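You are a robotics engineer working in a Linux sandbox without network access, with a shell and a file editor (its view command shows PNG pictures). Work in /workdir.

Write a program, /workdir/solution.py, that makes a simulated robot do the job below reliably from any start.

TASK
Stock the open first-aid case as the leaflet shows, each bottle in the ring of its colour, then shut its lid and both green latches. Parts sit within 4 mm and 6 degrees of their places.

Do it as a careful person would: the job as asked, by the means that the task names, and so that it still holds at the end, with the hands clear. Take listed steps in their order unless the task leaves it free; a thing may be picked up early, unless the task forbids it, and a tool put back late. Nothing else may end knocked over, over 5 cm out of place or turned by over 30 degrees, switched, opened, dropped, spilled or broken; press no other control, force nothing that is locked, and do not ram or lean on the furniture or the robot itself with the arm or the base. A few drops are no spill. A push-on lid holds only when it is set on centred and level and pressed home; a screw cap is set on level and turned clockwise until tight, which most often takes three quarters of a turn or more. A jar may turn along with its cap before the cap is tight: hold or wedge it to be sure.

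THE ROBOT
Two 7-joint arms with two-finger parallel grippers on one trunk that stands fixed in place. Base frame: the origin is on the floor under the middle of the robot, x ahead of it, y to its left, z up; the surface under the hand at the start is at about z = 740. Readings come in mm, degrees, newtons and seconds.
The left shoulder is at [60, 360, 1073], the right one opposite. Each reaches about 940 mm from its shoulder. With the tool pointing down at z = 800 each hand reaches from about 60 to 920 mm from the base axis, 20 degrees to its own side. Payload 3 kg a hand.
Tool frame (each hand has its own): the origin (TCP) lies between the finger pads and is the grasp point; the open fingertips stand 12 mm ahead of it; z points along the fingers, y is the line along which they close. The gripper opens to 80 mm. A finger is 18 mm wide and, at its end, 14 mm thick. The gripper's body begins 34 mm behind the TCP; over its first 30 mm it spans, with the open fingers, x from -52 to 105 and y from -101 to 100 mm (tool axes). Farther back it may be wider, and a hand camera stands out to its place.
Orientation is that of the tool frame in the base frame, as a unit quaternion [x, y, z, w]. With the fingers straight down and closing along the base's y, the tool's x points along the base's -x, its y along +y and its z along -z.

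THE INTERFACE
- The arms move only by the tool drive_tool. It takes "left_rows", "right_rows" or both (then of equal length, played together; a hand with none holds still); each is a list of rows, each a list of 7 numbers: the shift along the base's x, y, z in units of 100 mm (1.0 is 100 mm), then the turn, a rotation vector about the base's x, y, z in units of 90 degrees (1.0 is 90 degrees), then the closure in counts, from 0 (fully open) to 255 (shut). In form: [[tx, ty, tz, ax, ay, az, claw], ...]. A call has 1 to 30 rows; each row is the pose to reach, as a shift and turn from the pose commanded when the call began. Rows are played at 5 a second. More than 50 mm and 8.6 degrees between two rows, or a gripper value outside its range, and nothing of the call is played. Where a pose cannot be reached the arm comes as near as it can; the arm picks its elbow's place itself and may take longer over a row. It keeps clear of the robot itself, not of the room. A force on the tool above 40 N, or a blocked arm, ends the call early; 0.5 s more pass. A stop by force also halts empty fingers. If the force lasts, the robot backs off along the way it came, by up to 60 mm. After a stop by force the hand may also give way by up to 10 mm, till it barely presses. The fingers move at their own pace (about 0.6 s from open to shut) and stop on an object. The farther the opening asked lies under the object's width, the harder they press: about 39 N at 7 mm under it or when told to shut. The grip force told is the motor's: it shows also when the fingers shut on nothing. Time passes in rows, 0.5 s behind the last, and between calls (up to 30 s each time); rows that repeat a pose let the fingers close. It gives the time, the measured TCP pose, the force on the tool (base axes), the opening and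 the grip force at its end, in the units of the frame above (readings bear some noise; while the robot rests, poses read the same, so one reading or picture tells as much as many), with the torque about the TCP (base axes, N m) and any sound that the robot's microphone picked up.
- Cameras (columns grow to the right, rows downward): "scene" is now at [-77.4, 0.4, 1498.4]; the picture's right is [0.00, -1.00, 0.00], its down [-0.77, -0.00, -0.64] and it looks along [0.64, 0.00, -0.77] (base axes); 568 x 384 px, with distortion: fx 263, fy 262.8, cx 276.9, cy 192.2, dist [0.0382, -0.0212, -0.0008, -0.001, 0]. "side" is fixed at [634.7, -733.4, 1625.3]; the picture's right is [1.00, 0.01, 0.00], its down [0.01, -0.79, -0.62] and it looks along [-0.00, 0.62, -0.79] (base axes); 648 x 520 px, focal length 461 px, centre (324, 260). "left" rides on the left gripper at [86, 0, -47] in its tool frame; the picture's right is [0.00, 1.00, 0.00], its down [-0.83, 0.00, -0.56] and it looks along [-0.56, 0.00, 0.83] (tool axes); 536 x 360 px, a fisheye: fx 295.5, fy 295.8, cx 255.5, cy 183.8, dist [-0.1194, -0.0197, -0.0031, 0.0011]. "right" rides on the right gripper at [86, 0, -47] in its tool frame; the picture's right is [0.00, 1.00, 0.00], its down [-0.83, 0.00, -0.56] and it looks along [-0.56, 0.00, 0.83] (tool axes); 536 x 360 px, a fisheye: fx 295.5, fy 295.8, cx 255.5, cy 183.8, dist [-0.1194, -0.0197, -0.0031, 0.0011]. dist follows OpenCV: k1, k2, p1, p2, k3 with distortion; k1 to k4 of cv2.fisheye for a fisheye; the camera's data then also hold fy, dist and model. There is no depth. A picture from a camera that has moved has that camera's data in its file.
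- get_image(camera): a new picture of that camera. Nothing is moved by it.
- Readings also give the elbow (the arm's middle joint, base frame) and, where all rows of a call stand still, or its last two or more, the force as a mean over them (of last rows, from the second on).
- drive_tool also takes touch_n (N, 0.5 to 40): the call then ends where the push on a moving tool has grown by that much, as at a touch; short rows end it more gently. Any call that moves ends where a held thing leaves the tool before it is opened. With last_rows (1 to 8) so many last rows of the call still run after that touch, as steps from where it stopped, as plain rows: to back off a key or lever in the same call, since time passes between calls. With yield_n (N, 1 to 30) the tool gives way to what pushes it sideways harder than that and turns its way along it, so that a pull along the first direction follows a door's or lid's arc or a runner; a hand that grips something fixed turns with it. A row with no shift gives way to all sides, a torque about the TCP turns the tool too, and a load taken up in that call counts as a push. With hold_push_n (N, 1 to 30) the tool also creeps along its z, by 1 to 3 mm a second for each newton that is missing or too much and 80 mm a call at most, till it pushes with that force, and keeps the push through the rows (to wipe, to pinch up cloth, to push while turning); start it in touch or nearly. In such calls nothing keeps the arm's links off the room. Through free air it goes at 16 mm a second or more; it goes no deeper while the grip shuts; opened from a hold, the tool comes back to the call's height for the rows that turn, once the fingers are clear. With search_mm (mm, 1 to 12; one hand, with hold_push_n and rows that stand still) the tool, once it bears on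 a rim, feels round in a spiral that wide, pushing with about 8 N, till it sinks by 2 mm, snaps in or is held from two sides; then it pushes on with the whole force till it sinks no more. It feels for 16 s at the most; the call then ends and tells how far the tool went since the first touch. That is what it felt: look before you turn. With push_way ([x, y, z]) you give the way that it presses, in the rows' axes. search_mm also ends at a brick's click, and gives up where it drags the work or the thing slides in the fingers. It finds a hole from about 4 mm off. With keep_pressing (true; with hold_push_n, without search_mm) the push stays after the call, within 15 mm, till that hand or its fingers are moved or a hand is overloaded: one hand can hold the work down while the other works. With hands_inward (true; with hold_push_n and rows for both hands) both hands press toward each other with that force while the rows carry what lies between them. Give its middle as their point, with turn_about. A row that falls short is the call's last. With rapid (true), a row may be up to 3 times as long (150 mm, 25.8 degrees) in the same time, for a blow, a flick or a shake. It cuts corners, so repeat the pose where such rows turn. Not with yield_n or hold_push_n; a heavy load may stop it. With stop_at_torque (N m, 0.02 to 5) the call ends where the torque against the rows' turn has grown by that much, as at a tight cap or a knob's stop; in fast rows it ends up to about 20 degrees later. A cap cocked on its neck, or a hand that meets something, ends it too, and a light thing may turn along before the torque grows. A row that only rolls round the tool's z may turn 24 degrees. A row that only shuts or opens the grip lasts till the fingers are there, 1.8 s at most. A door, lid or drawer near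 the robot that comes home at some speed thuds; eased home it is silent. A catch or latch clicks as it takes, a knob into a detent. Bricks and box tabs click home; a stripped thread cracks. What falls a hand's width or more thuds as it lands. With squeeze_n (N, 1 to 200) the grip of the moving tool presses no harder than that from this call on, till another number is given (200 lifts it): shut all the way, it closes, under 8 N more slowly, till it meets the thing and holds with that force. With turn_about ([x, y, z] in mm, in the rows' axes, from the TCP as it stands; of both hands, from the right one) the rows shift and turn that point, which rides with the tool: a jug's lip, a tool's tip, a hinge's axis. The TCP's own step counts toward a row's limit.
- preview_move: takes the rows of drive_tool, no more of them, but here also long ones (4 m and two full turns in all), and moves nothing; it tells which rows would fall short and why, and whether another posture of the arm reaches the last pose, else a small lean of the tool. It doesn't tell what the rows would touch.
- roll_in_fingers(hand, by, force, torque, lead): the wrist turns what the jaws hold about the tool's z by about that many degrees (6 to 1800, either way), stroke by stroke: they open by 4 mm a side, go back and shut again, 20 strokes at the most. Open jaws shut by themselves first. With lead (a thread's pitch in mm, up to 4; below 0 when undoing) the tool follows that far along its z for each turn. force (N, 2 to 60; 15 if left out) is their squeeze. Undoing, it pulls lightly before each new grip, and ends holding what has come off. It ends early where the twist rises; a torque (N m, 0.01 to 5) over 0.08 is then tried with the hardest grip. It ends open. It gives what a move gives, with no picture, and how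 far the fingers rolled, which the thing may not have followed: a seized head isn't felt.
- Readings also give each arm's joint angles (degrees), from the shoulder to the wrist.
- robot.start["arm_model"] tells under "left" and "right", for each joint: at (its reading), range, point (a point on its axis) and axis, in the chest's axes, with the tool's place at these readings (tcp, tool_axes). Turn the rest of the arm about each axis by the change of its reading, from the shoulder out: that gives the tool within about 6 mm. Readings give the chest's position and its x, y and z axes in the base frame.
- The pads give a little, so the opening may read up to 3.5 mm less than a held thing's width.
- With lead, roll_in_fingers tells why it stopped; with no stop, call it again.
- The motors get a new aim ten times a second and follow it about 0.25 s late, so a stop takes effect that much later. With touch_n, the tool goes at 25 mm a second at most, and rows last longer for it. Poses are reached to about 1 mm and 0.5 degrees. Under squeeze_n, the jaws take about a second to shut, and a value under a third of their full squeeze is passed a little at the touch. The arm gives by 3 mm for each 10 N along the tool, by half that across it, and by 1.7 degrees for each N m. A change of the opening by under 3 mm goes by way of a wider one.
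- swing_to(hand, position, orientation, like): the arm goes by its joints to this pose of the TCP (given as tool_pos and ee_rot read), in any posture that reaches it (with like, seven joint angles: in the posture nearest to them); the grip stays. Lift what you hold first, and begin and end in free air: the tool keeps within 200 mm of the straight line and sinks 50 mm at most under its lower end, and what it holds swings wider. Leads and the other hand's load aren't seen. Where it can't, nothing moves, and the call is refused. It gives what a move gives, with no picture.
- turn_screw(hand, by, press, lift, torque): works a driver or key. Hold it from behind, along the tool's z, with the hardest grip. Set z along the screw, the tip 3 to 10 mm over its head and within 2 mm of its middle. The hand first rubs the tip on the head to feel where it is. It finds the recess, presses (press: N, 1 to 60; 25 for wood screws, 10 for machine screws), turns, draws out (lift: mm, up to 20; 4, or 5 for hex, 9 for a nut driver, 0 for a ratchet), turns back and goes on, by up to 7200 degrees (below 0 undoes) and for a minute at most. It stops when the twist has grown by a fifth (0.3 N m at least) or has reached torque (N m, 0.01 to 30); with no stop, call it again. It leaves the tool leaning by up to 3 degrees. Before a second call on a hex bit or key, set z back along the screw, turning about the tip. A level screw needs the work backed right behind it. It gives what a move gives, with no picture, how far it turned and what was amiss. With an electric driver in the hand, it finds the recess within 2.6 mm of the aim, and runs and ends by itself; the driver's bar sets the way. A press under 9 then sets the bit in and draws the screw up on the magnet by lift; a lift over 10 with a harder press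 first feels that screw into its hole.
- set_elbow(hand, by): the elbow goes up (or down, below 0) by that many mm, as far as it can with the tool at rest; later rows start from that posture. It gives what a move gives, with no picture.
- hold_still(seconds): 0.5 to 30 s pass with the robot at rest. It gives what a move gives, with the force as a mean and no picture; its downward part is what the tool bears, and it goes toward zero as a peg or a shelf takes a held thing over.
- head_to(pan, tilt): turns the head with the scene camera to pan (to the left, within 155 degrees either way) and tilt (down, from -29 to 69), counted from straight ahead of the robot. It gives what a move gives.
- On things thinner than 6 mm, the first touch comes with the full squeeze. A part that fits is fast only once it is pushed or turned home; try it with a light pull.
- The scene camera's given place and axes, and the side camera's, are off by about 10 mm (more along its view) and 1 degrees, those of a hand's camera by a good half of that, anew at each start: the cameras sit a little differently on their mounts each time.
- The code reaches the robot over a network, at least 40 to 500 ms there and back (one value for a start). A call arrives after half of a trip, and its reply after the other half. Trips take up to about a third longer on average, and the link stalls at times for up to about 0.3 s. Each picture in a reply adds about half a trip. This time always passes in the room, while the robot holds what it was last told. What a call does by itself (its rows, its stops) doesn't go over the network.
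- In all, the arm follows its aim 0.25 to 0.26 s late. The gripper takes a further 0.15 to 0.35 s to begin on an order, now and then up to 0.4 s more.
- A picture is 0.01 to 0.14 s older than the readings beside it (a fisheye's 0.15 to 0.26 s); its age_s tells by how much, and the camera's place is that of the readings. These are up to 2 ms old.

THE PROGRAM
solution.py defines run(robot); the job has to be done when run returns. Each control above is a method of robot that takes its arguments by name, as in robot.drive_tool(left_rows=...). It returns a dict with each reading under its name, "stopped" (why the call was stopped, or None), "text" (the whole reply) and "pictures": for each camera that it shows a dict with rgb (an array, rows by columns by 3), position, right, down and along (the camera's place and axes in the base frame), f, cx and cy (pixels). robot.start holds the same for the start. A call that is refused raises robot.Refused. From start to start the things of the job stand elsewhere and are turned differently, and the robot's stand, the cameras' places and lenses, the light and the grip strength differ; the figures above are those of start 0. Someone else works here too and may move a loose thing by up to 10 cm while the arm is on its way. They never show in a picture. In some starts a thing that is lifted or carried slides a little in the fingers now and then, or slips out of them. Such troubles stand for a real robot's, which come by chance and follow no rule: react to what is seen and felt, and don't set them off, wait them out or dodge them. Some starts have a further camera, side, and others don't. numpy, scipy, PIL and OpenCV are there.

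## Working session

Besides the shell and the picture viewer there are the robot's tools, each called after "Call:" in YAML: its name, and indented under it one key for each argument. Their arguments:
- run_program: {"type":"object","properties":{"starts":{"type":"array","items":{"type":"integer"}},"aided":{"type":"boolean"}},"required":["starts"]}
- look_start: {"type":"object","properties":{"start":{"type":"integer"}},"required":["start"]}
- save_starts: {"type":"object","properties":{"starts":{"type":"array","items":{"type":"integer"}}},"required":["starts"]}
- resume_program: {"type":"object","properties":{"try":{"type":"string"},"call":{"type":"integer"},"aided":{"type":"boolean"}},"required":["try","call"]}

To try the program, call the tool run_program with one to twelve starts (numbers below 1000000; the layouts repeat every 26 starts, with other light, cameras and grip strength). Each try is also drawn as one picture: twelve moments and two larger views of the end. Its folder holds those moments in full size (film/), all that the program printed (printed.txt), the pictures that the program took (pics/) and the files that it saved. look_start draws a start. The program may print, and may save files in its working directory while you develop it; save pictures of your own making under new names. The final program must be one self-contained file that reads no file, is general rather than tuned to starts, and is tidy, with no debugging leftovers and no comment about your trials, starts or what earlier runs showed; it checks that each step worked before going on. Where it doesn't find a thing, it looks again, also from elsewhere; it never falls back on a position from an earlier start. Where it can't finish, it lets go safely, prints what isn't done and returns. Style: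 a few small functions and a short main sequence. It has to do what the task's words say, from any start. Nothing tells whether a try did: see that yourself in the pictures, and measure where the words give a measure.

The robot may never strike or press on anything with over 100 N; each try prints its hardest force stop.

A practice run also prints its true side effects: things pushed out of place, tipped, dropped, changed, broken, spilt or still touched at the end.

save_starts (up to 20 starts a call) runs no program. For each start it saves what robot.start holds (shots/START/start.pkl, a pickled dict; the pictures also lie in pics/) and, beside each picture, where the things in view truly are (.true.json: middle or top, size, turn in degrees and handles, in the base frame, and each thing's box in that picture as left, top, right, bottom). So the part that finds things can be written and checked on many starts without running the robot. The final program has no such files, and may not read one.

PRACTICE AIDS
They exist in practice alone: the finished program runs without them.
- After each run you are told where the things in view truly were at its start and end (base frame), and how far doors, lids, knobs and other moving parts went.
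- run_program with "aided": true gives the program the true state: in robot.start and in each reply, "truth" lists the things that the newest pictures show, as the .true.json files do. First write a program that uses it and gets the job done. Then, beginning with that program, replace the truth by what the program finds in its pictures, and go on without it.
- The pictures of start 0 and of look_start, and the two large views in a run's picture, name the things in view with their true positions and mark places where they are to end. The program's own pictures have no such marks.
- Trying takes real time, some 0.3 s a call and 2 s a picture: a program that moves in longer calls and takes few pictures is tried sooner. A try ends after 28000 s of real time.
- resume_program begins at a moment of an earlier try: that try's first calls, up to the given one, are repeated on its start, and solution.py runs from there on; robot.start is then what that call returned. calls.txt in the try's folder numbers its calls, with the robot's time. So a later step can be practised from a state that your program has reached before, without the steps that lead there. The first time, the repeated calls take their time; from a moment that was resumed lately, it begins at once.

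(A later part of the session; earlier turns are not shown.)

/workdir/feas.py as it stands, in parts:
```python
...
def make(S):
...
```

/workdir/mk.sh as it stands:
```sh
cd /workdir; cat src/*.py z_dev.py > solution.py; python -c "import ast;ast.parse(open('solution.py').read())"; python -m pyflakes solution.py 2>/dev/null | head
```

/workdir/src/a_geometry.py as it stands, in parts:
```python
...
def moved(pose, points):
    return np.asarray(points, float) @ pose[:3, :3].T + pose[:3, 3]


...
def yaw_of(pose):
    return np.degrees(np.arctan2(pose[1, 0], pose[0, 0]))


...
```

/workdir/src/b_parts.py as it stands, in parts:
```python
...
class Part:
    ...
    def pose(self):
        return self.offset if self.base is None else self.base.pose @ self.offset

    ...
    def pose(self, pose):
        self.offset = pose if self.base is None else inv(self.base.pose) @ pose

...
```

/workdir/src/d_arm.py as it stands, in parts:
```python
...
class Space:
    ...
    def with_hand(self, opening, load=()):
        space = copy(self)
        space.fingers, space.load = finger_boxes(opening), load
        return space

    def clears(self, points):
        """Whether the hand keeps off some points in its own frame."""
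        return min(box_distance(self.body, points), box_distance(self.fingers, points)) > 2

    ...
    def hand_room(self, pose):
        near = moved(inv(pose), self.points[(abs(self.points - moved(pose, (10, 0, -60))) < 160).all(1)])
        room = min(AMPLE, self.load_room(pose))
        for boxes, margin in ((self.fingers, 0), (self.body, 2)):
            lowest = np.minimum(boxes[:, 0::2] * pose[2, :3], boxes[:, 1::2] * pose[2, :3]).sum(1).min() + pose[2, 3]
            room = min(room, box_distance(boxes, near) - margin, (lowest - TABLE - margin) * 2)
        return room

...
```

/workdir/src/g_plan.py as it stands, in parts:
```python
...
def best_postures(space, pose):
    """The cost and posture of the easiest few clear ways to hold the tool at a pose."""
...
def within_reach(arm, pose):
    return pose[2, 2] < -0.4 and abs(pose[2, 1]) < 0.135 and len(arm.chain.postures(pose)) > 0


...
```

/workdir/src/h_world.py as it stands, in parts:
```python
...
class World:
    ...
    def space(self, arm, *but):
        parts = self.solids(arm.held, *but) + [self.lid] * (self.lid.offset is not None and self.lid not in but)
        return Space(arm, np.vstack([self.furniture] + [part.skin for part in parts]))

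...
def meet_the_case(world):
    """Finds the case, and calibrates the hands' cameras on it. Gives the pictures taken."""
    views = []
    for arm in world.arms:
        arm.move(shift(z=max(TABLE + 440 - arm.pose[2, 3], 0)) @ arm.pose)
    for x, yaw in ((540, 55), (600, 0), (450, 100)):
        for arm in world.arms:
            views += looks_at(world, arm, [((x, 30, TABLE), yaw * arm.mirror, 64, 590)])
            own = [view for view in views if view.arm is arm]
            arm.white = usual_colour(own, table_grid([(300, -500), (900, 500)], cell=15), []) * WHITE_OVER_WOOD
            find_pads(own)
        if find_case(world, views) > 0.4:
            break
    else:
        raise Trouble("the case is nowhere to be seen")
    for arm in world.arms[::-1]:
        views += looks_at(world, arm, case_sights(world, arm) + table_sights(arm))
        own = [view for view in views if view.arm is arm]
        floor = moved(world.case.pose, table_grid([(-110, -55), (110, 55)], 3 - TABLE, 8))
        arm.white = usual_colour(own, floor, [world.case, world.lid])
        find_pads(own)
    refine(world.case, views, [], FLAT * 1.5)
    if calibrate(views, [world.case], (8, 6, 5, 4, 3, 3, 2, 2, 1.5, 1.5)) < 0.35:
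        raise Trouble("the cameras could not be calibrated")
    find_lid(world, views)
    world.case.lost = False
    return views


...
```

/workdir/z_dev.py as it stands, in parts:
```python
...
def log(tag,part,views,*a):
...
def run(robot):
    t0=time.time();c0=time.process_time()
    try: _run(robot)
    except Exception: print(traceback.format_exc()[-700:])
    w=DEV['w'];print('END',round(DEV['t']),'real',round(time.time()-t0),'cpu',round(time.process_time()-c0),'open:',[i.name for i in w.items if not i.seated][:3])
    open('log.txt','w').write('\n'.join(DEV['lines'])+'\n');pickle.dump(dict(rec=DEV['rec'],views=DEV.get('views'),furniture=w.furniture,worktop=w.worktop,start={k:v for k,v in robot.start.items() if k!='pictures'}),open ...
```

Call:
run_program:
  starts: [0,1,5,8]
  aided: true

```text
start 0: the program ran to its end; ended at 67 s after 53 calls; force stops 0; side effects: none; picture: runs/018_start0/film.png
truly, at the start (base frame, mm): first-aid case middle [509.0, 0.0, 780.0], turned 138.0 degrees; low divider middle [721.0, 187.0, 767.0], turned -92.0 degrees; tall divider middle [771.0, 186.0, 780.0], turned -92.0 degrees; chest syrup carton middle [387.0, 412.0, 760.0], turned 52.0 degrees; blue wipes pack middle [632.0, 489.0, 754.0], turned -157.0 degrees; spirit bottle middle [651.0, -289.0, 798.0], turned 60.0 degrees; lotion bottle middle [634.0, -381.0, 789.0], turned -168.0 degrees; saline bottle middle [688.0, -203.0, 788.0], turned 80.0 degrees; iodine bottle middle [900.0, -403.0, 784.0], turned -116.0 degrees; bottle carrier middle [791.0, -221.0, 784.0], turned 178.0 degrees; sleeved gauze bandage middle [490.0, -244.0, 754.0], turned -157.0 degrees; sleeved gauze bandage middle [568.0, -275.0, 754.0], turned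 176.0 degrees; pink strapping roll middle [794.0, -404.0, 752.0], turned -74.0 degrees; pink strapping roll middle [724.0, -452.0, 752.0], turned -52.0 degrees; blue strapping roll middle [430.0, -505.0, 752.0], turned 118.0 degrees; blue strapping roll middle [340.0, -251.0, 752.0], turned 149.0 degrees
truly, at the end (base frame, mm): first-aid case middle [509.0, 0.0, 780.0], turned 138.0 degrees; low divider middle [721.0, 187.0, 767.0], turned -92.0 degrees; tall divider middle [771.0, 186.0, 780.0], turned -92.0 degrees; chest syrup carton middle [387.0, 412.0, 760.0], turned 52.0 degrees; blue wipes pack middle [632.0, 489.0, 754.0], turned -157.0 degrees; spirit bottle middle [651.0, -289.0, 798.0], turned 60.0 degrees; lotion bottle middle [634.0, -381.0, 789.0], turned -168.0 degrees; saline bottle middle [688.0, -203.0, 788.0], turned 80.0 degrees; iodine bottle middle [900.0, -403.0, 784.0], turned -116.0 degrees; bottle carrier middle [791.0, -221.0, 784.0], turned 178.0 degrees; sleeved gauze bandage middle [490.0, -244.0, 754.0], turned -157.0 degrees; sleeved gauze bandage middle [568.0, -275.0, 754.0], turned 176.0 degrees; pink strapping roll middle [794.0, -404.0, 752.0], turned -74.0 degrees; pink strapping roll middle [724.0, -452.0, 752.0], turned -52.0 degrees; blue strapping roll middle [430.0, -505.0, 752.0], turned 118.0 degrees; blue strapping roll middle [340.0, -251.0, 752.0], turned 149.0 degrees
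  return _methods._mean(a, axis=axis, dtype=dtype,
  ret = um.true_divide(
  ret = ret.dtype.type(ret / rcount)
solution.py:846: RuntimeWarning: invalid value encountered in cast
  self.stacks = [(likeness(view, view.rgb) * 255).astype(np.uint8) for view in views]
     ~~~~^^^^^^^
  File "solution.py", line 1911, in run
    take_stock(world, meet_the_case(world))
    ~~~~~~~~~~^^^^^^^^^^^^^^^^^^^^^^^^^^^^^
  File "solution.py", line 1319, in take_stock
    map_worktop(world, colours)
    ~~~~~~~~~~~^^^^^^^^^^^^^^^^
  File "solution.py", line 1299, in map_worktop
    world.worktop = np.array([wood.min(0), wood.max(0)])
                              ~~~~~~~~^^^
    return umr_minimum(a, axis, None, out, keepdims, initial, where)
ValueError: zero-size array to reduction operation minimum which has no identity

END 67 real 60 cpu 9 open: ['low divider', 'tall divider', 'syrup carton']

start 1: the program ran to its end; ended at 80 s after 53 calls; force stops 0; side effects: none; picture: runs/018_start1/film.png
truly, at the start (base frame, mm): first-aid case middle [397.0, -54.0, 780.0], turned 39.0 degrees; low divider middle [725.0, 216.0, 767.0], turned -113.0 degrees; tall divider middle [771.0, 196.0, 780.0], turned -113.0 degrees; chest syrup carton middle [566.0, 400.0, 760.0], turned -48.0 degrees; blue wipes pack middle [757.0, 421.0, 754.0], turned -155.0 degrees; spirit bottle middle [589.0, -485.0, 798.0], turned -5.0 degrees; lotion bottle middle [808.0, -380.0, 789.0], turned -135.0 degrees; saline bottle middle [653.0, -472.0, 788.0], turned -24.0 degrees; iodine bottle middle [951.0, -351.0, 784.0], turned -142.0 degrees; bottle carrier middle [861.0, -40.0, 784.0], turned -25.0 degrees; sleeved gauze bandage middle [505.0, -306.0, 754.0], turned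 167.0 degrees; sleeved gauze bandage middle [595.0, -326.0, 754.0], turned 176.0 degrees; pink strapping roll middle [658.0, -361.0, 752.0], turned -124.0 degrees; pink strapping roll middle [505.0, -413.0, 752.0], turned 23.0 degrees; blue strapping roll middle [361.0, -264.0, 752.0], turned 59.0 degrees; blue strapping roll middle [341.0, -395.0, 752.0], turned 1.0 degrees
truly, at the end (base frame, mm): first-aid case middle [397.0, -54.0, 780.0], turned 39.0 degrees; low divider middle [725.0, 216.0, 767.0], turned -113.0 degrees; tall divider middle [771.0, 196.0, 780.0], turned -113.0 degrees; chest syrup carton middle [566.0, 400.0, 760.0], turned -48.0 degrees; blue wipes pack middle [757.0, 421.0, 754.0], turned -155.0 degrees; spirit bottle middle [589.0, -485.0, 798.0], turned -5.0 degrees; lotion bottle middle [808.0, -380.0, 789.0], turned -135.0 degrees; saline bottle middle [653.0, -472.0, 788.0], turned -24.0 degrees; iodine bottle middle [951.0, -351.0, 784.0], turned -142.0 degrees; bottle carrier middle [861.0, -40.0, 784.0], turned -25.0 degrees; sleeved gauze bandage middle [505.0, -306.0, 754.0], turned 167.0 degrees; sleeved gauze bandage middle [595.0, -326.0, 754.0], turned 176.0 degrees; pink strapping roll middle [658.0, -361.0, 752.0], turned -124.0 degrees; pink strapping roll middle [505.0, -413.0, 752.0], turned 23.0 degrees; blue strapping roll middle [361.0, -264.0, 752.0], turned 59.0 degrees; blue strapping roll middle [341.0, -395.0, 752.0], turned 1.0 degrees
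  return _methods._mean(a, axis=axis, dtype=dtype,
  ret = um.true_divide(
  ret = ret.dtype.type(ret / rcount)
solution.py:846: RuntimeWarning: invalid value encountered in cast
  self.stacks = [(likeness(view, view.rgb) * 255).astype(np.uint8) for view in views]
     ~~~~^^^^^^^
  File "solution.py", line 1911, in run
    take_stock(world, meet_the_case(world))
    ~~~~~~~~~~^^^^^^^^^^^^^^^^^^^^^^^^^^^^^
  File "solution.py", line 1319, in take_stock
    map_worktop(world, colours)
    ~~~~~~~~~~~^^^^^^^^^^^^^^^^
  File "solution.py", line 1299, in map_worktop
    world.worktop = np.array([wood.min(0), wood.max(0)])
                              ~~~~~~~~^^^
    return umr_minimum(a, axis, None, out, keepdims, initial, where)
ValueError: zero-size array to reduction operation minimum which has no identity

END 79 real 68 cpu 9 open: ['low divider', 'tall divider', 'syrup carton']

start 5: the program ran to its end; ended at 67 s after 53 calls; force stops 0; side effects: none; picture: runs/018_start5/film.png
truly, at the start (base frame, mm): first-aid case middle [554.0, -73.0, 780.0], turned 4.0 degrees; low divider middle [716.0, 201.0, 767.0], turned -113.0 degrees; tall divider middle [762.0, 181.0, 780.0], turned -113.0 degrees; chest syrup carton middle [602.0, 422.0, 760.0], turned -7.0 degrees; blue wipes pack middle [728.0, 408.0, 754.0], turned 132.0 degrees; spirit bottle middle [531.0, -472.0, 798.0], turned 96.0 degrees; lotion bottle middle [725.0, -531.0, 789.0], turned 24.0 degrees; saline bottle middle [858.0, -224.0, 788.0], turned 3.0 degrees; iodine bottle middle [941.0, -283.0, 784.0], turned -1.0 degrees; bottle carrier middle [829.0, -90.0, 784.0], turned -24.0 degrees; sleeved gauze bandage middle [399.0, -260.0, 754.0], turned 146.0 degrees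; sleeved gauze bandage middle [563.0, -289.0, 754.0], turned -173.0 degrees; pink strapping roll middle [312.0, -289.0, 752.0], turned -151.0 degrees; pink strapping roll middle [426.0, -363.0, 752.0], turned -10.0 degrees; blue strapping roll middle [422.0, -520.0, 752.0], turned -142.0 degrees; blue strapping roll middle [612.0, -481.0, 752.0], turned -147.0 degrees
truly, at the end (base frame, mm): first-aid case middle [554.0, -73.0, 780.0], turned 4.0 degrees; low divider middle [716.0, 201.0, 767.0], turned -113.0 degrees; tall divider middle [762.0, 181.0, 780.0], turned -113.0 degrees; chest syrup carton middle [602.0, 422.0, 760.0], turned -7.0 degrees; blue wipes pack middle [728.0, 408.0, 754.0], turned 132.0 degrees; spirit bottle middle [531.0, -472.0, 798.0], turned 96.0 degrees; lotion bottle middle [725.0, -531.0, 789.0], turned 24.0 degrees; saline bottle middle [858.0, -224.0, 788.0], turned 3.0 degrees; iodine bottle middle [941.0, -283.0, 784.0], turned -1.0 degrees; bottle carrier middle [829.0, -90.0, 784.0], turned -24.0 degrees; sleeved gauze bandage middle [399.0, -260.0, 754.0], turned 146.0 degrees; sleeved gauze bandage middle [563.0, -289.0, 754.0], turned -173.0 degrees; pink strapping roll middle [312.0, -289.0, 752.0], turned -151.0 degrees; pink strapping roll middle [426.0, -363.0, 752.0], turned -10.0 degrees; blue strapping roll middle [422.0, -520.0, 752.0], turned -142.0 degrees; blue strapping roll middle [612.0, -481.0, 752.0], turned -147.0 degrees
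  return _methods._mean(a, axis=axis, dtype=dtype,
  ret = um.true_divide(
  ret = ret.dtype.type(ret / rcount)
solution.py:846: RuntimeWarning: invalid value encountered in cast
  self.stacks = [(likeness(view, view.rgb) * 255).astype(np.uint8) for view in views]
     ~~~~^^^^^^^
  File "solution.py", line 1911, in run
    take_stock(world, meet_the_case(world))
    ~~~~~~~~~~^^^^^^^^^^^^^^^^^^^^^^^^^^^^^
  File "solution.py", line 1319, in take_stock
    map_worktop(world, colours)
    ~~~~~~~~~~~^^^^^^^^^^^^^^^^
  File "solution.py", line 1299, in map_worktop
    world.worktop = np.array([wood.min(0), wood.max(0)])
                              ~~~~~~~~^^^
    return umr_minimum(a, axis, None, out, keepdims, initial, where)
ValueError: zero-size array to reduction operation minimum which has no identity

END 67 real 61 cpu 10 open: ['low divider', 'tall divider', 'syrup carton']

start 8: the program ran to its end; ended at 73 s after 53 calls; force stops 0; side effects: none; picture: runs/018_start8/film.png
truly, at the start (base frame, mm): first-aid case middle [467.0, 133.0, 780.0], turned 82.0 degrees; low divider middle [718.0, 321.0, 767.0], turned -114.0 degrees; tall divider middle [764.0, 301.0, 780.0], turned -114.0 degrees; chest syrup carton middle [584.0, 563.0, 760.0], turned 1.0 degrees; blue wipes pack middle [726.0, 528.0, 754.0], turned 100.0 degrees; spirit bottle middle [443.0, -342.0, 798.0], turned 34.0 degrees; lotion bottle middle [719.0, -256.0, 789.0], turned -25.0 degrees; saline bottle middle [768.0, -3.0, 788.0], turned 51.0 degrees; iodine bottle middle [862.0, -316.0, 784.0], turned -82.0 degrees; bottle carrier middle [768.0, -135.0, 784.0], turned -90.0 degrees; sleeved gauze bandage middle [628.0, -31.0, 754.0], turned -171.0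 degrees; sleeved gauze bandage middle [494.0, -116.0, 754.0], turned 146.0 degrees; pink strapping roll middle [620.0, -145.0, 752.0], turned 44.0 degrees; pink strapping roll middle [527.0, -219.0, 752.0], turned -135.0 degrees; blue strapping roll middle [643.0, -266.0, 752.0], turned -44.0 degrees; blue strapping roll middle [267.0, -111.0, 752.0], turned -23.0 degrees
truly, at the end (base frame, mm): first-aid case middle [467.0, 133.0, 780.0], turned 82.0 degrees; low divider middle [718.0, 321.0, 767.0], turned -114.0 degrees; tall divider middle [764.0, 301.0, 780.0], turned -114.0 degrees; chest syrup carton middle [584.0, 563.0, 760.0], turned 1.0 degrees; blue wipes pack middle [726.0, 528.0, 754.0], turned 100.0 degrees; spirit bottle middle [443.0, -342.0, 798.0], turned 34.0 degrees; lotion bottle middle [719.0, -256.0, 789.0], turned -25.0 degrees; saline bottle middle [768.0, -3.0, 788.0], turned 51.0 degrees; iodine bottle middle [862.0, -316.0, 784.0], turned -82.0 degrees; bottle carrier middle [768.0, -135.0, 784.0], turned -90.0 degrees; sleeved gauze bandage middle [628.0, -31.0, 754.0], turned -171.0 degrees; sleeved gauze bandage middle [494.0, -116.0, 754.0], turned 146.0 degrees; pink strapping roll middle [620.0, -145.0, 752.0], turned 44.0 degrees; pink strapping roll middle [527.0, -219.0, 752.0], turned -135.0 degrees; blue strapping roll middle [643.0, -266.0, 752.0], turned -44.0 degrees; blue strapping roll middle [267.0, -111.0, 752.0], turned -23.0 degrees
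  return _methods._mean(a, axis=axis, dtype=dtype,
  ret = um.true_divide(
  ret = ret.dtype.type(ret / rcount)
solution.py:846: RuntimeWarning: invalid value encountered in cast
  self.stacks = [(likeness(view, view.rgb) * 255).astype(np.uint8) for view in views]
     ~~~~^^^^^^^
  File "solution.py", line 1911, in run
    take_stock(world, meet_the_case(world))
    ~~~~~~~~~~^^^^^^^^^^^^^^^^^^^^^^^^^^^^^
  File "solution.py", line 1319, in take_stock
    map_worktop(world, colours)
    ~~~~~~~~~~~^^^^^^^^^^^^^^^^
  File "solution.py", line 1299, in map_worktop
    world.worktop = np.array([wood.min(0), wood.max(0)])
                              ~~~~~~~~^^^
    return umr_minimum(a, axis, None, out, keepdims, initial, where)
ValueError: zero-size array to reduction operation minimum which has no identity

END 72 real 64 cpu 9 open: ['low divider', 'tall divider', 'syrup carton']
```

```bash
cd /workdir && sed -i 's/, 3 - TABLE, 8))/, 4 - TABLE, 8))/' src/h_world.py && timeout 300 python det.py '[2,0]' c; cat fa.txt fb.txt; sh mk.sh; sed -i 's/traceback.format_exc()\[-700:\]/"".join(l for l in traceback.format_exc().splitlines(True) if "^^" not in l)[-450:]/' z_dev.py; sh mk.sh
```

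```text
6 40 gau:r34 SLIDE(blu [] r [ 40.  80. -20.] 5s) lid 2/3 latch 3/9 5/4 2s
7 49 syr:l26 gau:r25 SLIDE(bei [] l [ 0. 80.  0.] 3s) lid 3/2 latch 5/70 11/8 11s
numpy/_core/fromnumeric.py:3860: RuntimeWarning: Mean of empty slice.
  return _methods._mean(a, axis=axis, dtype=dtype,
numpy/_core/_methods.py:136: RuntimeWarning: invalid value encountered in divide
  ret = um.true_divide(
numpy/_core/_methods.py:144: RuntimeWarning: invalid value encountered in scalar divide
  ret = ret.dtype.type(ret / rcount)
/workdir/src/f_find.py:53: RuntimeWarning: invalid value encountered in cast
  self.stacks = [(likeness(view, view.rgb) * 255).astype(np.uint8) for view in views]
Traceback (most recent call last):
  File "/workdir/det.py", line 12, in <module>
    refine(w.case,V,[],FLAT*1.5);c=calibrate(V,[w.case],(8,6,5,4,3,3,2,2,1.5,1.5));find_lid(w,V);take_stock(w,V);bad=[]
                                                                                                 ~~~~~~~~~~^^^^^
  File "/workdir/src/h_world.py", line 235, in take_stock
    map_worktop(world, colours)
    ~~~~~~~~~~~^^^^^^^^^^^^^^^^
  File "/workdir/src/h_world.py", line 215, in map_worktop
    world.worktop = np.array([wood.min(0), wood.max(0)])
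                              ~~~~~~~~^^^
ValueError: zero-size array to reduction operation minimum which has no identity
```

```bash
cd /workdir && sed -i 's/3-TABLE/4-TABLE/' det.py && timeout 300 python det.py '[2,0]' c; cat fa.txt fb.txt; cat > t.py <<'E'
from feas import *
w=make(3)
for it in w.items[:3]: it.base=it.host;it.offset=it.seat
it=w.items[3];a=w.arms[0];sp=w.space(a,it);print(it.middle,yaw_of(it.pose),w.worktop)
for c,g in it.grips[:14]:
    e=sp.with_hand(68);print(round(c,1),g[:3,3],e.clears(moved(inv(g),it.shape.skin)),[(within_reach(a,it.pose@t@g),round(e.hand_room(it.pose@t@g),1),len(best_postures(e,it.pose@t@g))) for _,t in it.takes])
E
python t.py
```

```text
2 0.82 [-3. -0.  0.] 0.71 106.0 63.0 63.0 53 []
0 0.73 [-0. -1.  0.] 0.73 105.0 67.5 69.0 45 []
6 40 gau:r34 SLIDE(blu [] r [ 40.  80. -20.] 5s) lid 2/3 latch 3/9 5/4 2s
7 49 syr:l26 gau:r25 SLIDE(bei [] l [ 0. 80.  0.] 3s) lid 3/2 latch 5/70 11/8 11s
8 54 lid 2/2 latch 3/3 3/7 2s
9 83 SLIDE(bot [] r [-160.    0.  -20.] 9s) bot:r30 gau:r28 SLIDE(blu [] r [ 80. 120.   0.] 10s) lid 2/4 latch 3/70 4/70 7s
16 233 SLIDE(low [] r [-40. -40.   0.] 2s) SLIDE(bot [] r [ 0. 40. 40.] 8s) lid 2/2 latch 5/5 4/6 4s
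[734.97 488.6  754.45] -78.03179934229406 [[ 200. -720.]
 [1036.  580.]]
0.0 [ 0.   0.  29.9] True [(True, np.float64(-12.9), 3), (True, np.float64(-12.9), 3)]
0.4 [ 0.   0.  29.9] True [(True, np.float64(-12.2), 3), (True, np.float64(-16.2), 3)]
0.4 [ 0.   0.  29.9] True [(True, np.float64(-16.2), 3), (True, np.float64(-12.2), 3)]
1.8 [ 0.   0.  29.9] True [(True, np.float64(-9.6), 3), (True, np.float64(-19.5), 3)]
1.8 [ 0.   0.  29.9] True [(True, np.float64(-19.5), 3), (True, np.float64(-9.6), 3)]
2.5 [ 0.  20.  29.9] True [(True, np.float64(-16.2), 3), (True, np.float64(-9.6), 3)]
2.5 [  0.  -20.   29.9] True [(True, np.float64(-9.6), 3), (True, np.float64(-16.2), 3)]
2.9 [ 0.  20.  29.9] True [(True, np.float64(-16.2), 3), (True, np.float64(-12.9), 3)]
2.9 [ 0.  20.  29.9] True [(True, np.float64(-19.5), 3), (True, np.float64(-7.8), 3)]
2.9 [  0.  -20.   29.9] True [(True, np.float64(-7.8), 3), (True, np.float64(-19.5), 3)]
2.9 [  0.  -20.   29.9] True [(True, np.float64(-12.9), 3), (True, np.float64(-16.2), 3)]
4.0 [ 0.   0.  29.9] True [(True, np.float64(-7.6), 3), (True, np.float64(-22.8), 2)]
4.0 [ 0.   0.  29.9] True [(True, np.float64(-22.8), 2), (True, np.float64(-7.6), 3)]
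4.3 [ 0.  20.  29.9] True [(True, np.float64(-12.9), 3), (True, np.float64(-16.2), 3)]
```

Call:
run_program:
  starts: [0,1,5,8]
  aided: true

```text
start 0: the program ran to its end; ended at 511 s after 317 calls; force stops 0; side effects: none; picture: runs/019_start0/film.png
truly, at the start (base frame, mm): first-aid case middle [509.0, 0.0, 780.0], turned 138.0 degrees; low divider middle [721.0, 187.0, 767.0], turned -92.0 degrees; tall divider middle [771.0, 186.0, 780.0], turned -92.0 degrees; chest syrup carton middle [387.0, 412.0, 760.0], turned 52.0 degrees; blue wipes pack middle [632.0, 489.0, 754.0], turned -157.0 degrees; spirit bottle middle [651.0, -289.0, 798.0], turned 60.0 degrees; lotion bottle middle [634.0, -381.0, 789.0], turned -168.0 degrees; saline bottle middle [688.0, -203.0, 788.0], turned 80.0 degrees; iodine bottle middle [900.0, -403.0, 784.0], turned -116.0 degrees; bottle carrier middle [791.0, -221.0, 784.0], turned 178.0 degrees; sleeved gauze bandage middle [490.0, -244.0, 754.0], turned -157.0 degrees; sleeved gauze bandage middle [568.0, -275.0, 754.0], turned 176.0 degrees; pink strapping roll middle [794.0, -404.0, 752.0], turned -74.0 degrees; pink strapping roll middle [724.0, -452.0, 752.0], turned -52.0 degrees; blue strapping roll middle [430.0, -505.0, 752.0], turned 118.0 degrees; blue strapping roll middle [340.0, -251.0, 752.0], turned 149.0 degrees
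truly, at the end (base frame, mm): first-aid case middle [511.0, 0.0, 780.0], turned 138.0 degrees; low divider middle [551.0, -34.0, 765.0], turned -132.0 degrees; tall divider middle [487.0, 24.0, 778.0], turned -132.0 degrees; chest syrup carton middle [578.0, -59.0, 764.0], turned -42.0 degrees; blue wipes pack middle [519.0, -6.0, 758.0], turned 138.0 degrees; spirit bottle middle [651.0, -289.0, 798.0], turned 60.0 degrees; lotion bottle middle [634.0, -381.0, 789.0], turned -168.0 degrees; saline bottle middle [688.0, -203.0, 788.0], turned 80.0 degrees; iodine bottle middle [900.0, -403.0, 784.0], turned -116.0 degrees; bottle carrier middle [791.0, -221.0, 784.0], turned 178.0 degrees; sleeved gauze bandage middle [490.0, -244.0, 754.0], turned -157.0 degrees; sleeved gauze bandage middle [568.0, -275.0, 754.0], turned 176.0 degrees; pink strapping roll middle [794.0, -404.0, 752.0], turned -74.0 degrees; pink strapping roll middle [724.0, -452.0, 752.0], turned -52.0 degrees; blue strapping roll middle [430.0, -505.0, 752.0], turned 118.0 degrees; blue strapping roll middle [340.0, -251.0, 752.0], turned 149.0 degrees
275s #38 TROUBLE case the syrup carton is not where it was
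494s #59 TROUBLE case the syrup carton cannot be found or got at
, in run
    work(world)
  File "solution.py", line 1892, in work
    take_step(world)
  File "solution.py", line 1874, in take_step
    advance(world, waiting)
  File "solution.py", line 1748, in advance
    seek(world, lost)
  File "solution.py", line 1670, in seek
    log("seek", item, views, item.lost, item.middle - middle)
  File "solution.py", line 1942, in log
    if DEV['bad']>MAXBAD: raise RuntimeError('dev stop')
RuntimeError: dev stop

END 511 real 480 cpu 84 open: ['syrup carton', 'bottle carrier', 'iodine bottle']

start 1: the program ran to its end; ended at 529 s after 284 calls; force stops 0; side effects: none; picture: runs/019_start1/film.png
truly, at the start (base frame, mm): first-aid case middle [397.0, -54.0, 780.0], turned 39.0 degrees; low divider middle [725.0, 216.0, 767.0], turned -113.0 degrees; tall divider middle [771.0, 196.0, 780.0], turned -113.0 degrees; chest syrup carton middle [566.0, 400.0, 760.0], turned -48.0 degrees; blue wipes pack middle [757.0, 421.0, 754.0], turned -155.0 degrees; spirit bottle middle [589.0, -485.0, 798.0], turned -5.0 degrees; lotion bottle middle [808.0, -380.0, 789.0], turned -135.0 degrees; saline bottle middle [653.0, -472.0, 788.0], turned -24.0 degrees; iodine bottle middle [951.0, -351.0, 784.0], turned -142.0 degrees; bottle carrier middle [861.0, -40.0, 784.0], turned -25.0 degrees; sleeved gauze bandage middle [505.0, -306.0, 754.0], turned 167.0 degrees; sleeved gauze bandage middle [595.0, -326.0, 754.0], turned 176.0 degrees; pink strapping roll middle [658.0, -361.0, 752.0], turned -124.0 degrees; pink strapping roll middle [505.0, -413.0, 752.0], turned 23.0 degrees; blue strapping roll middle [361.0, -264.0, 752.0], turned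 59.0 degrees; blue strapping roll middle [341.0, -395.0, 752.0], turned 1.0 degrees
truly, at the end (base frame, mm): first-aid case middle [394.0, -58.0, 780.0], turned 39.0 degrees; low divider middle [355.0, -93.0, 765.0], turned 129.0 degrees; tall divider middle [421.0, -38.0, 778.0], turned -51.0 degrees; chest syrup carton middle [327.0, -114.0, 764.0], turned -141.0 degrees; blue wipes pack middle [389.0, -67.0, 758.0], turned 39.0 degrees; spirit bottle middle [589.0, -485.0, 798.0], turned -5.0 degrees; lotion bottle middle [808.0, -380.0, 789.0], turned -135.0 degrees; saline bottle middle [653.0, -472.0, 788.0], turned -24.0 degrees; iodine bottle middle [951.0, -351.0, 784.0], turned -142.0 degrees; bottle carrier middle [861.0, -40.0, 784.0], turned -25.0 degrees; sleeved gauze bandage middle [505.0, -306.0, 754.0], turned 167.0 degrees; sleeved gauze bandage middle [595.0, -326.0, 754.0], turned 176.0 degrees; pink strapping roll middle [658.0, -361.0, 752.0], turned -124.0 degrees; pink strapping roll middle [505.0, -413.0, 752.0], turned 23.0 degrees; blue strapping roll middle [361.0, -264.0, 752.0], turned 59.0 degrees; blue strapping roll middle [341.0, -395.0, 752.0], turned 1.0 degrees
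318s #40 TROUBLE case the syrup carton is not where it was
528s #59 TROUBLE case there is no clear way for the arm
528s #60 TROUBLE case there is no clear way for the arm
528s #61 TROUBLE case there is no clear way for the arm
528s #62 TROUBLE case there is no clear way for the arm
r way for the arm

During handling of the above exception, another exception occurred:

Traceback (most recent call last):
  File "solution.py", line 1960, in run
    try: _run(robot)
  File "solution.py", line 1913, in run
    work(world)
  File "solution.py", line 1894, in work
    log("TROUBLE", world.case, [], str(trouble))
  File "solution.py", line 1942, in log
    if DEV['bad']>MAXBAD: raise RuntimeError('dev stop')
RuntimeError: dev stop

END 528 real 481 cpu 71 open: ['syrup carton', 'bottle carrier', 'iodine bottle']

start 5: the program ran to its end; ended at 1066 s after 771 calls; force stops 0; side effects: fa iodine is still touched; picture: runs/019_start5/film.png
truly, at the start (base frame, mm): first-aid case middle [554.0, -73.0, 780.0], turned 4.0 degrees; low divider middle [716.0, 201.0, 767.0], turned -113.0 degrees; tall divider middle [762.0, 181.0, 780.0], turned -113.0 degrees; chest syrup carton middle [602.0, 422.0, 760.0], turned -7.0 degrees; blue wipes pack middle [728.0, 408.0, 754.0], turned 132.0 degrees; spirit bottle middle [531.0, -472.0, 798.0], turned 96.0 degrees; lotion bottle middle [725.0, -531.0, 789.0], turned 24.0 degrees; saline bottle middle [858.0, -224.0, 788.0], turned 3.0 degrees; iodine bottle middle [941.0, -283.0, 784.0], turned -1.0 degrees; bottle carrier middle [829.0, -90.0, 784.0], turned -24.0 degrees; sleeved gauze bandage middle [399.0, -260.0, 754.0], turned 146.0 degrees; sleeved gauze bandage middle [563.0, -289.0, 754.0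], turned -173.0 degrees; pink strapping roll middle [312.0, -289.0, 752.0], turned -151.0 degrees; pink strapping roll middle [426.0, -363.0, 752.0], turned -10.0 degrees; blue strapping roll middle [422.0, -520.0, 752.0], turned -142.0 degrees; blue strapping roll middle [612.0, -481.0, 752.0], turned -147.0 degrees
truly, at the end (base frame, mm): first-aid case middle [554.0, -80.0, 780.0], turned 3.0 degrees; low divider middle [502.0, -85.0, 765.0], turned -87.0 degrees; tall divider middle [588.0, -79.0, 778.0], turned -87.0 degrees; chest syrup carton middle [460.0, -88.0, 764.0], turned -177.0 degrees; blue wipes pack middle [546.0, -83.0, 758.0], turned 2.0 degrees; spirit bottle middle [531.0, -472.0, 798.0], turned 96.0 degrees; lotion bottle middle [725.0, -531.0, 789.0], turned 24.0 degrees; saline bottle middle [858.0, -224.0, 788.0], turned 3.0 degrees; iodine bottle middle [306.0, -101.0, 785.0], turned -114.0 degrees; bottle carrier middle [638.0, -78.0, 788.0], turned 4.0 degrees; sleeved gauze bandage middle [399.0, -260.0, 754.0], turned 146.0 degrees; sleeved gauze bandage middle [563.0, -289.0, 754.0], turned -173.0 degrees; pink strapping roll middle [312.0, -289.0, 752.0], turned -151.0 degrees; pink strapping roll middle [426.0, -363.0, 752.0], turned -10.0 degrees; blue strapping roll middle [422.0, -520.0, 752.0], turned -142.0 degrees; blue strapping roll middle [612.0, -481.0, 752.0], turned -147.0 degrees
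269s #30 TROUBLE case a move was stopped: stopped in row 7 (left hand): the held thing left the tool; the commanded pose is now the measured one
709s #130 TROUBLE case the iodine bottle does not go in
872s #176 TROUBLE case the iodine bottle does not go in
1029s #222 TROUBLE case the iodine bottle does not go in
1053s #225 TROUBLE case a move was stopped: the arm fell short
1066s #228 TROUBLE case a move was stopped: the arm fell short
he arm fell short

During handling of the above exception, another exception occurred:

Traceback (most recent call last):
  File "solution.py", line 1960, in run
    try: _run(robot)
  File "solution.py", line 1913, in run
    work(world)
  File "solution.py", line 1894, in work
    log("TROUBLE", world.case, [], str(trouble))
  File "solution.py", line 1942, in log
    if DEV['bad']>MAXBAD: raise RuntimeError('dev stop')
RuntimeError: dev stop

END 1066 real 969 cpu 116 open: ['bottle carrier', 'iodine bottle', 'saline bottle']

start 8: the program ran to its end; ended at 1019 s after 578 calls; force stops 0; side effects: fa bandage is still touched; picture: runs/019_start8/film.png
truly, at the start (base frame, mm): first-aid case middle [467.0, 133.0, 780.0], turned 82.0 degrees; low divider middle [718.0, 321.0, 767.0], turned -114.0 degrees; tall divider middle [764.0, 301.0, 780.0], turned -114.0 degrees; chest syrup carton middle [584.0, 563.0, 760.0], turned 1.0 degrees; blue wipes pack middle [726.0, 528.0, 754.0], turned 100.0 degrees; spirit bottle middle [443.0, -342.0, 798.0], turned 34.0 degrees; lotion bottle middle [719.0, -256.0, 789.0], turned -25.0 degrees; saline bottle middle [768.0, -3.0, 788.0], turned 51.0 degrees; iodine bottle middle [862.0, -316.0, 784.0], turned -82.0 degrees; bottle carrier middle [768.0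, -135.0, 784.0], turned -90.0 degrees; sleeved gauze bandage middle [628.0, -31.0, 754.0], turned -171.0 degrees; sleeved gauze bandage middle [494.0, -116.0, 754.0], turned 146.0 degrees; pink strapping roll middle [620.0, -145.0, 752.0], turned 44.0 degrees; pink strapping roll middle [527.0, -219.0, 752.0], turned -135.0 degrees; blue strapping roll middle [643.0, -266.0, 752.0], turned -44.0 degrees; blue strapping roll middle [267.0, -111.0, 752.0], turned -23.0 degrees
truly, at the end (base frame, mm): first-aid case middle [467.0, 135.0, 780.0], turned 83.0 degrees; low divider middle [463.0, 83.0, 765.0], turned 173.0 degrees; tall divider middle [473.0, 168.0, 778.0], turned -7.0 degrees; chest syrup carton middle [457.0, 40.0, 764.0], turned 83.0 degrees; blue wipes pack middle [469.0, 125.0, 758.0], turned -97.0 degrees; spirit bottle middle [428.0, 207.0, 806.0], turned 41.0 degrees; lotion bottle middle [535.0, 236.0, 797.0], turned 58.0 degrees; saline bottle middle [458.0, 251.0, 796.0], turned 149.0 degrees; iodine bottle middle [503.0, 193.0, 792.0], turned 1.0 degrees; bottle carrier middle [481.0, 222.0, 788.0], turned 83.0 degrees; sleeved gauze bandage middle [453.0, 27.0, 806.0], turned 82.0 degrees; sleeved gauze bandage middle [347.0, -380.0, 1222.0], turned 162.0 degrees; pink strapping roll middle [620.0, -145.0, 752.0], turned 44.0 degrees; pink strapping roll middle [527.0, -219.0, 752.0], turned -135.0 degrees; blue strapping roll middle [643.0, -266.0, 752.0], turned -44.0 degrees; blue strapping roll middle [267.0, -111.0, 752.0], turned -23.0 degrees
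799s #147 TROUBLE case the gauze bandage is not where it was
906s #173 TROUBLE case the fingers have no room to let the gauze bandage go
963s #185 TROUBLE case the tray is not where it was
:
  File "solution.py", line 1960, in run
    try: _run(robot)
  File "solution.py", line 1913, in run
    work(world)
  File "solution.py", line 1892, in work
    take_step(world)
  File "solution.py", line 1872, in take_step
    seek_case(world)
  File "solution.py", line 1658, in seek_case
    log("seek", case, views, score)
  File "solution.py", line 1942, in log
    if DEV['bad']>MAXBAD: raise RuntimeError('dev stop')
RuntimeError: dev stop

END 1019 real 829 cpu 135 open: ['gauze bandage', 'gauze bandage', 'blue roll']
```

```bash
cd /workdir; cat fa.txt fb.txt | tail -n +5; cat > lg.sh <<'E'
# usage: lg.sh run from to
awk -v a=$2 -v b=$3 '{t=$1+0} t>=a&&t<=b' /workdir/runs/*$1/log.txt | sed 's/-0\.0/0/g; s/ 0\.0/ 0/g; s/stopped: stopped in row [0-9]* ([a-z ]*): the force on the tool changed.* w=/touch w=/; s/; the commanded pose[^=]*w=/ w=/' | cut -c1-${4:-140}
E
sh lg.sh 019_start0 215 420; echo; sh lg.sh 019_start1 265 400
```

```text
10 39 lid 2/2 latch 4/5 6/4 2s
11 52 SLIDE(bot [] l [ 0.  0. 40.] 4s) lid 2/4 latch 5/5 4/4 4s
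12 139 wipes pack:XXXX lid 2/2 latch 5/8 4/4 7s
16 233 SLIDE(low [] r [-40. -40.   0.] 2s) SLIDE(bot [] r [ 0. 40. 40.] 8s) lid 2/2 latch 5/5 4/6 4s
17 45 wip:REl23 SLIDE(bot [] l [-40. -40.  60.] 13s) lid 2/2 latch 4/5 4/5 2s
18 124 low:l31 syrup carton:XXXX bot:REr6 SLIDE(iod [] l [-160. -120.   40.] 18s) iod:l24 lid 2/2 latch 70/3 70/3 22s
19 82 low:l22 lid 2/4 latch 4/4 7/3 3s
20 54 low:l31 tra:l25 bei:REr8 lid 2/2 latch 4/7 4/5 6s
21 79 SLIDE(bot [] r [  0.   0. -60.] 17s) bot:REr11 gau:r26 gau:r23 lid 3/2 latch 4/4 5/4 3s
22 53 lid 2/1 latch 70/3 3/4 3s
23 35 wip:REl14 lid 2/1 latch 4/4 70/3 4s
24 43 low:l27 syr:l33 lid 2/4 latch 4/4 70/3 2s
25 57 SLIDE(bot [] r [  0. -80.   0.] 1s) gau:r28 gau:r36 SLIDE(blu [] r [ 40. 160. -20.] 9s) lid 3/4 latch 4/70 4/70 3s
215s #25 spot syrup carton 0.55 [0.3 0.3 0 0 0 -0.1] err[-0.4 0.1 0]
219s #26 spot syrup carton 0.37 [-0.2 0 0 0 0 0] err[-0.6 0.1 0]
224s #27 grip syrup carton 50.70 [0.6 0.1 -0.3 -0.2 0.2 0]
236s #28 load syrup carton 0.59 0.80 2.84 [-1.3 -0.1 2.3 0.1 -0.2 0.1] err[1.0 0.7 0.1]
240s #29 load syrup carton 0.52 0.59 1.49 [-0.9 -0.4 -0.5 0.6 -0.1 0.3] err[0.8 0.3 0.7]
240s #30 spot case 0.53 [-0.3 0.6 0 0 0 0.1] err[-0.3 0.1 0.2]
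247s #31 load syrup carton 0.63 0.68 1.69 [-1.0 -0.3 0.3 -0.2 -0.6 -0.2] err[0.3 0.4 0]
247s #32 spot case 0.47 [0.1 -0.1 0 0 0 -0.1] err[-0.2 0 0.2]
250s #33 down syrup carton 0 2 26 -0.10 [-0.3 0.2 -1.6] False
258s #34 spot case 0.53 [4.5 -3.3 0 0 0 -0.2] err[-0.6 -0.3 0.2]
258s #35 insp syrup carton 0.60 [4.6 0.9 0.4] 0.76 [6.5 0.6] 0.21 err[-0.2 -0.2 -1.4]
275s #36 spot syrup carton 0.19 [0.1 0.2 0 0 0 -0.1] err[-0.1 0 -1.4]
275s #37 watch beige roll 01
275s #38 TROUBLE case the syrup carton is not where it was
298s #39 seek syrup carton True [0.0 0 22.6]
312s #40 seek beige roll False [-0.2 -0.6 24.0]
350s #41 seek syrup carton ['syrup carton']
350s #42 plan wipes pack left True 20.19 [0.0 0 29.9]
366s #43 spot wipes pack 0.58 [0.2 0 0 0 0 -0.1] err[-0.2 0.1 0.4]
370s #44 spot wipes pack 0.36 [0.2 0 0 0 0 0.2] err[0 0.1 0.4]
375s #45 grip wipes pack 51.30 [-0.2 -0.1 -0.3 0 0 -0.1]
383s #46 load wipes pack 0.42 0.57 5.27 [-2.4 0.1 -1.6 0.1 -2.9 -0.3] err[-0.3 -0.5 0.1]
388s #47 load wipes pack 0.49 0.61 5.52 [-2.4 0.1 -1.9 0.1 -2.9 0] err[-0.3 0.3 -0.1]
388s #48 spot case 0.44 [-0.2 0.1 0 0 0 0.1] err[-0.9 -0.1 0.2]
394s #49 load wipes pack 0.55 0.56 1.29 [-0.3 0 1.0 0 0.2 0] err[1.1 0.9 1.6]
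394s #50 spot case 0.30 [0.1 -0.3 0 0 0 0] err[-0.7 -0.5 0.2]
398s #51 down wipes pack 0 2 36 -0.20 [0.9 0.2 -0.2] False
405s #52 spot case 0.36 [-2.7 2.8 0 0 0 0.2] err[-0.5 -0.6 0.2]
405s #53 insp wipes pack 0.54 [-2.2 2.6 -0.1] 0.71 [4.5 0.5] 0.81 err[0.4 0.6 -1.8]

268s #30 grip syrup carton 50.50 [0.1 0.2 -0.3 0.1 0.1 0]
279s #31 load syrup carton 0.41 0.66 1.99 [0.0 0 1.7 0.1 0.2 0.2] err[0.2 0.5 0.9]
279s #32 spot case 0.68 [0.2 0.8 0 0 0 -0.3] err[-0.3 1.0 0.1]
286s #33 load syrup carton 0.39 0.71 2.12 [0.0 -0.1 1.7 0.2 0.2 0.3] err[0.4 0.2 1.0]
291s #34 load syrup carton 0.37 0.69 1.62 [0.1 0.1 1.4 -0.1 -0.1 0.1] err[-0.7 0.3 0]
291s #35 spot case 0.31 [0.7 1.3 0 0 0 0.6] err[0.4 2.2 0.1]
295s #36 down syrup carton 0 2 26 -0.42 [-0.3 -0.3 -1.9] False
304s #37 spot case 0.46 [-3.8 -6.1 0 0 0 -0.9] err[-0.4 0.2 0.1]
304s #38 insp syrup carton 0.64 [6.2 0.5 0.8] 0.74 [7.9 0.8] 0.21 err[-0.4 0.3 -0.7]
318s #39 spot syrup carton 0.14 [-0.1 0.3 0 0 0 -0.4] err[-0.2 0.5 0.2]
318s #40 TROUBLE case the syrup carton is not where it was
341s #41 seek syrup carton True [0.0 0 24.2]
382s #42 seek syrup carton ['syrup carton']
382s #43 plan wipes pack left True 22.13 [0.0 0 29.9]
```

```bash
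cd /workdir && tail -32 runs/017_start0/solution.py; cat runs/016_start0/printed.txt runs/017_start0/printed.txt | cut -c1-200; grep -n "" runs/019_start0/calls.txt | awk '$0 ~ /25[0-2]\./' | cut -c1-300 | head
```

```text
            regroup(world)
    raise Trouble("too many attempts have failed")


def run(robot):
    world = World(robot)
    log("world", world, [])
    take_stock(world, meet_the_case(world))
    log("stock", world.case, [], [item.name for item in world.items if item.lost], world.lid_angle)
    stock(world)
    for arm in world.arms:
        park(world, arm)


def run(robot):
    w=World(robot);L=w.arms[0]
    get=lambda tr,n:[t for t in tr if n in t['name']][0]
    t=get(robot.start['truth'],'carton');k=get(robot.start['truth'],'case')
    C=shift(*k['centre'][:2],740)@turn(z=k['yaw'])@shift(y=-2.5)
    T=shift(*t['centre'][:2],785)@turn(z=t['yaw'])@downward(-90)
    Q=L.chain.postures(shift(z=150)@T);L.swing(Q[L.awkwardness(Q).argmin()]);L.drive(T,pace=15,rest=2);L.jaws(0)
    G=C@shift(200,25,45.5)@downward(-90)
    print(L.drive(shift(z=100)@T,shift(z=100)@G,G,pace=15))
    L.drive(shift(*(-C[:3,0]*8))@L.aim,pace=2)
    c=lambda o:255*(1-o/80)
    where=lambda:np.dot(get(robot.get_image(camera='scene')['truth'],'case')['centre'],-C[:3,0])
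    for name,os,kw in [('j',[54],{}),('j',[55.4],{}),('j4',[55.4]*4,dict(squeeze_n=200)),('j',[56.5]*4,{}),('j',[58]*4,{}),('ramp',np.linspace(45,55.4,8),{}),('ramp',np.linspace(45,54,8),{}),('two',[54],{}),('two',[55.4],{}),('j',[53],{})]:
        L.jaws(0);L.drive(shift(*(-C[:3,0]*8))@L.aim,pace=2,rest=2)
        if name=='two': L.jaws(0,5)
        a=where();w0=L.width
        r=robot.drive_tool(left_rows=[[0]*6+[c(o)] for o in os],**kw);L.claw=c(os[-1])
        print(name,w0,'->',r['left_gripper_width'],'case pushed',round(where()-a,1),round(a))
54 shut 1.9s [50.4, 50.4, 50.4] | left joints allow a turn about the tool's z of: [210.0, -210.0]
54 jump still 1.3s [53.8, 53.8, 53.8] | left joints allow a turn about the tool's z of: [210.0, -210.0]
54 jump still sq 1.2s [53.5, 53.5, 53.5] | left joints allow a turn about the tool's z of: [210.0, -210.0]
54 jump moving 1.3s [53.5, 53.5, 53.5] | left joints allow a turn about the tool's z of: [210.0, -210.0]
54 ramp 3.3s [53.9, 53.9, 53.9] | left joints allow a turn about the tool's z of: [210.0, -210.0]
55.4 shut 1.7s [50.6, 50.6, 50.6] | left joints allow a turn about the tool's z of: [210.0, -210.0]
55.4 jump still 0.9s [55.3, 55.3, 55.3] | left joints allow a turn about the tool's z of: [210.0, -210.0]
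55.4 jump still sq 1.4s [55.6, 55.6, 55.6] | left joints allow a turn about the tool's z of: [210.0, -210.0]
55.4 jump moving 1.3s [55.5, 55.5, 55.5] | left joints allow a turn about the tool's z of: [210.0, -210.0]
55.4 ramp 2.8s [55.4, 55.4, 55.4] | left joints allow a turn about the tool's z of: [210.0, -210.0]
57 shut 1.6s [50.4, 50.4, 50.4] | left joints allow a turn about the tool's z of: [210.0, -210.0]
57 jump still 1.4s [56.6, 56.6, 56.6] | left joints allow a turn about the tool's z of: [210.0, -210.0]
57 jump still sq 1.4s [56.6, 56.6, 56.6] | left joints allow a turn about the tool's z of: [210.0, -210.0]
57 jump moving 1.2s [56.6, 56.6, 56.6] | left joints allow a turn about the tool's z of: [210.0, -210.0]
57 ramp 3.0s [57.2, 57.2, 57.2] | left joints allow a turn about the tool's z of: [210.0, -210.0]
60 shut 1.7s [50.8, 50.8, 50.8] | left joints allow a turn about the tool's z of: [210.0, -210.0]
60 jump still 1.2s [59.9, 59.9, 59.9] | left joints allow a turn about the tool's z of: [210.0, -210.0]
60 jump still sq 1.1s [59.4, 59.4, 59.4] | left joints allow a turn about the tool's z of: [210.0, -210.0]
60 jump moving 1.3s [59.6, 59.6, 59.6] | left joints allow a turn about the tool's z of: [210.0, -210.0]
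60 ramp 3.6s [59.8, 59.8, 59.8] | left joints allow a turn about the tool's z of: [210.0, -210.0]
None
j 50.8 -> 53.4 case pushed 9.1 383
j 50.6 -> 55.8 case pushed 2.8 392
j4 50.5 -> 55.5 case pushed 7.8 399
j 50.6 -> 56.2 case pushed 4.2 408
j 50.3 -> 58.2 case pushed 6.3 416
ramp 50.4 -> 55.7 case pushed 8.5 423
ramp 50.6 -> 54.3 case pushed 9.2 432
two 51.9 -> 55.8 case pushed 7.7 441
two 51.7 -> 55.6 case pushed 1.4 449
j 50.7 -> 52.8 case pushed 8.5 456
144:144 250.0 s drive_tool
145:145 251.8 s drive_tool
```

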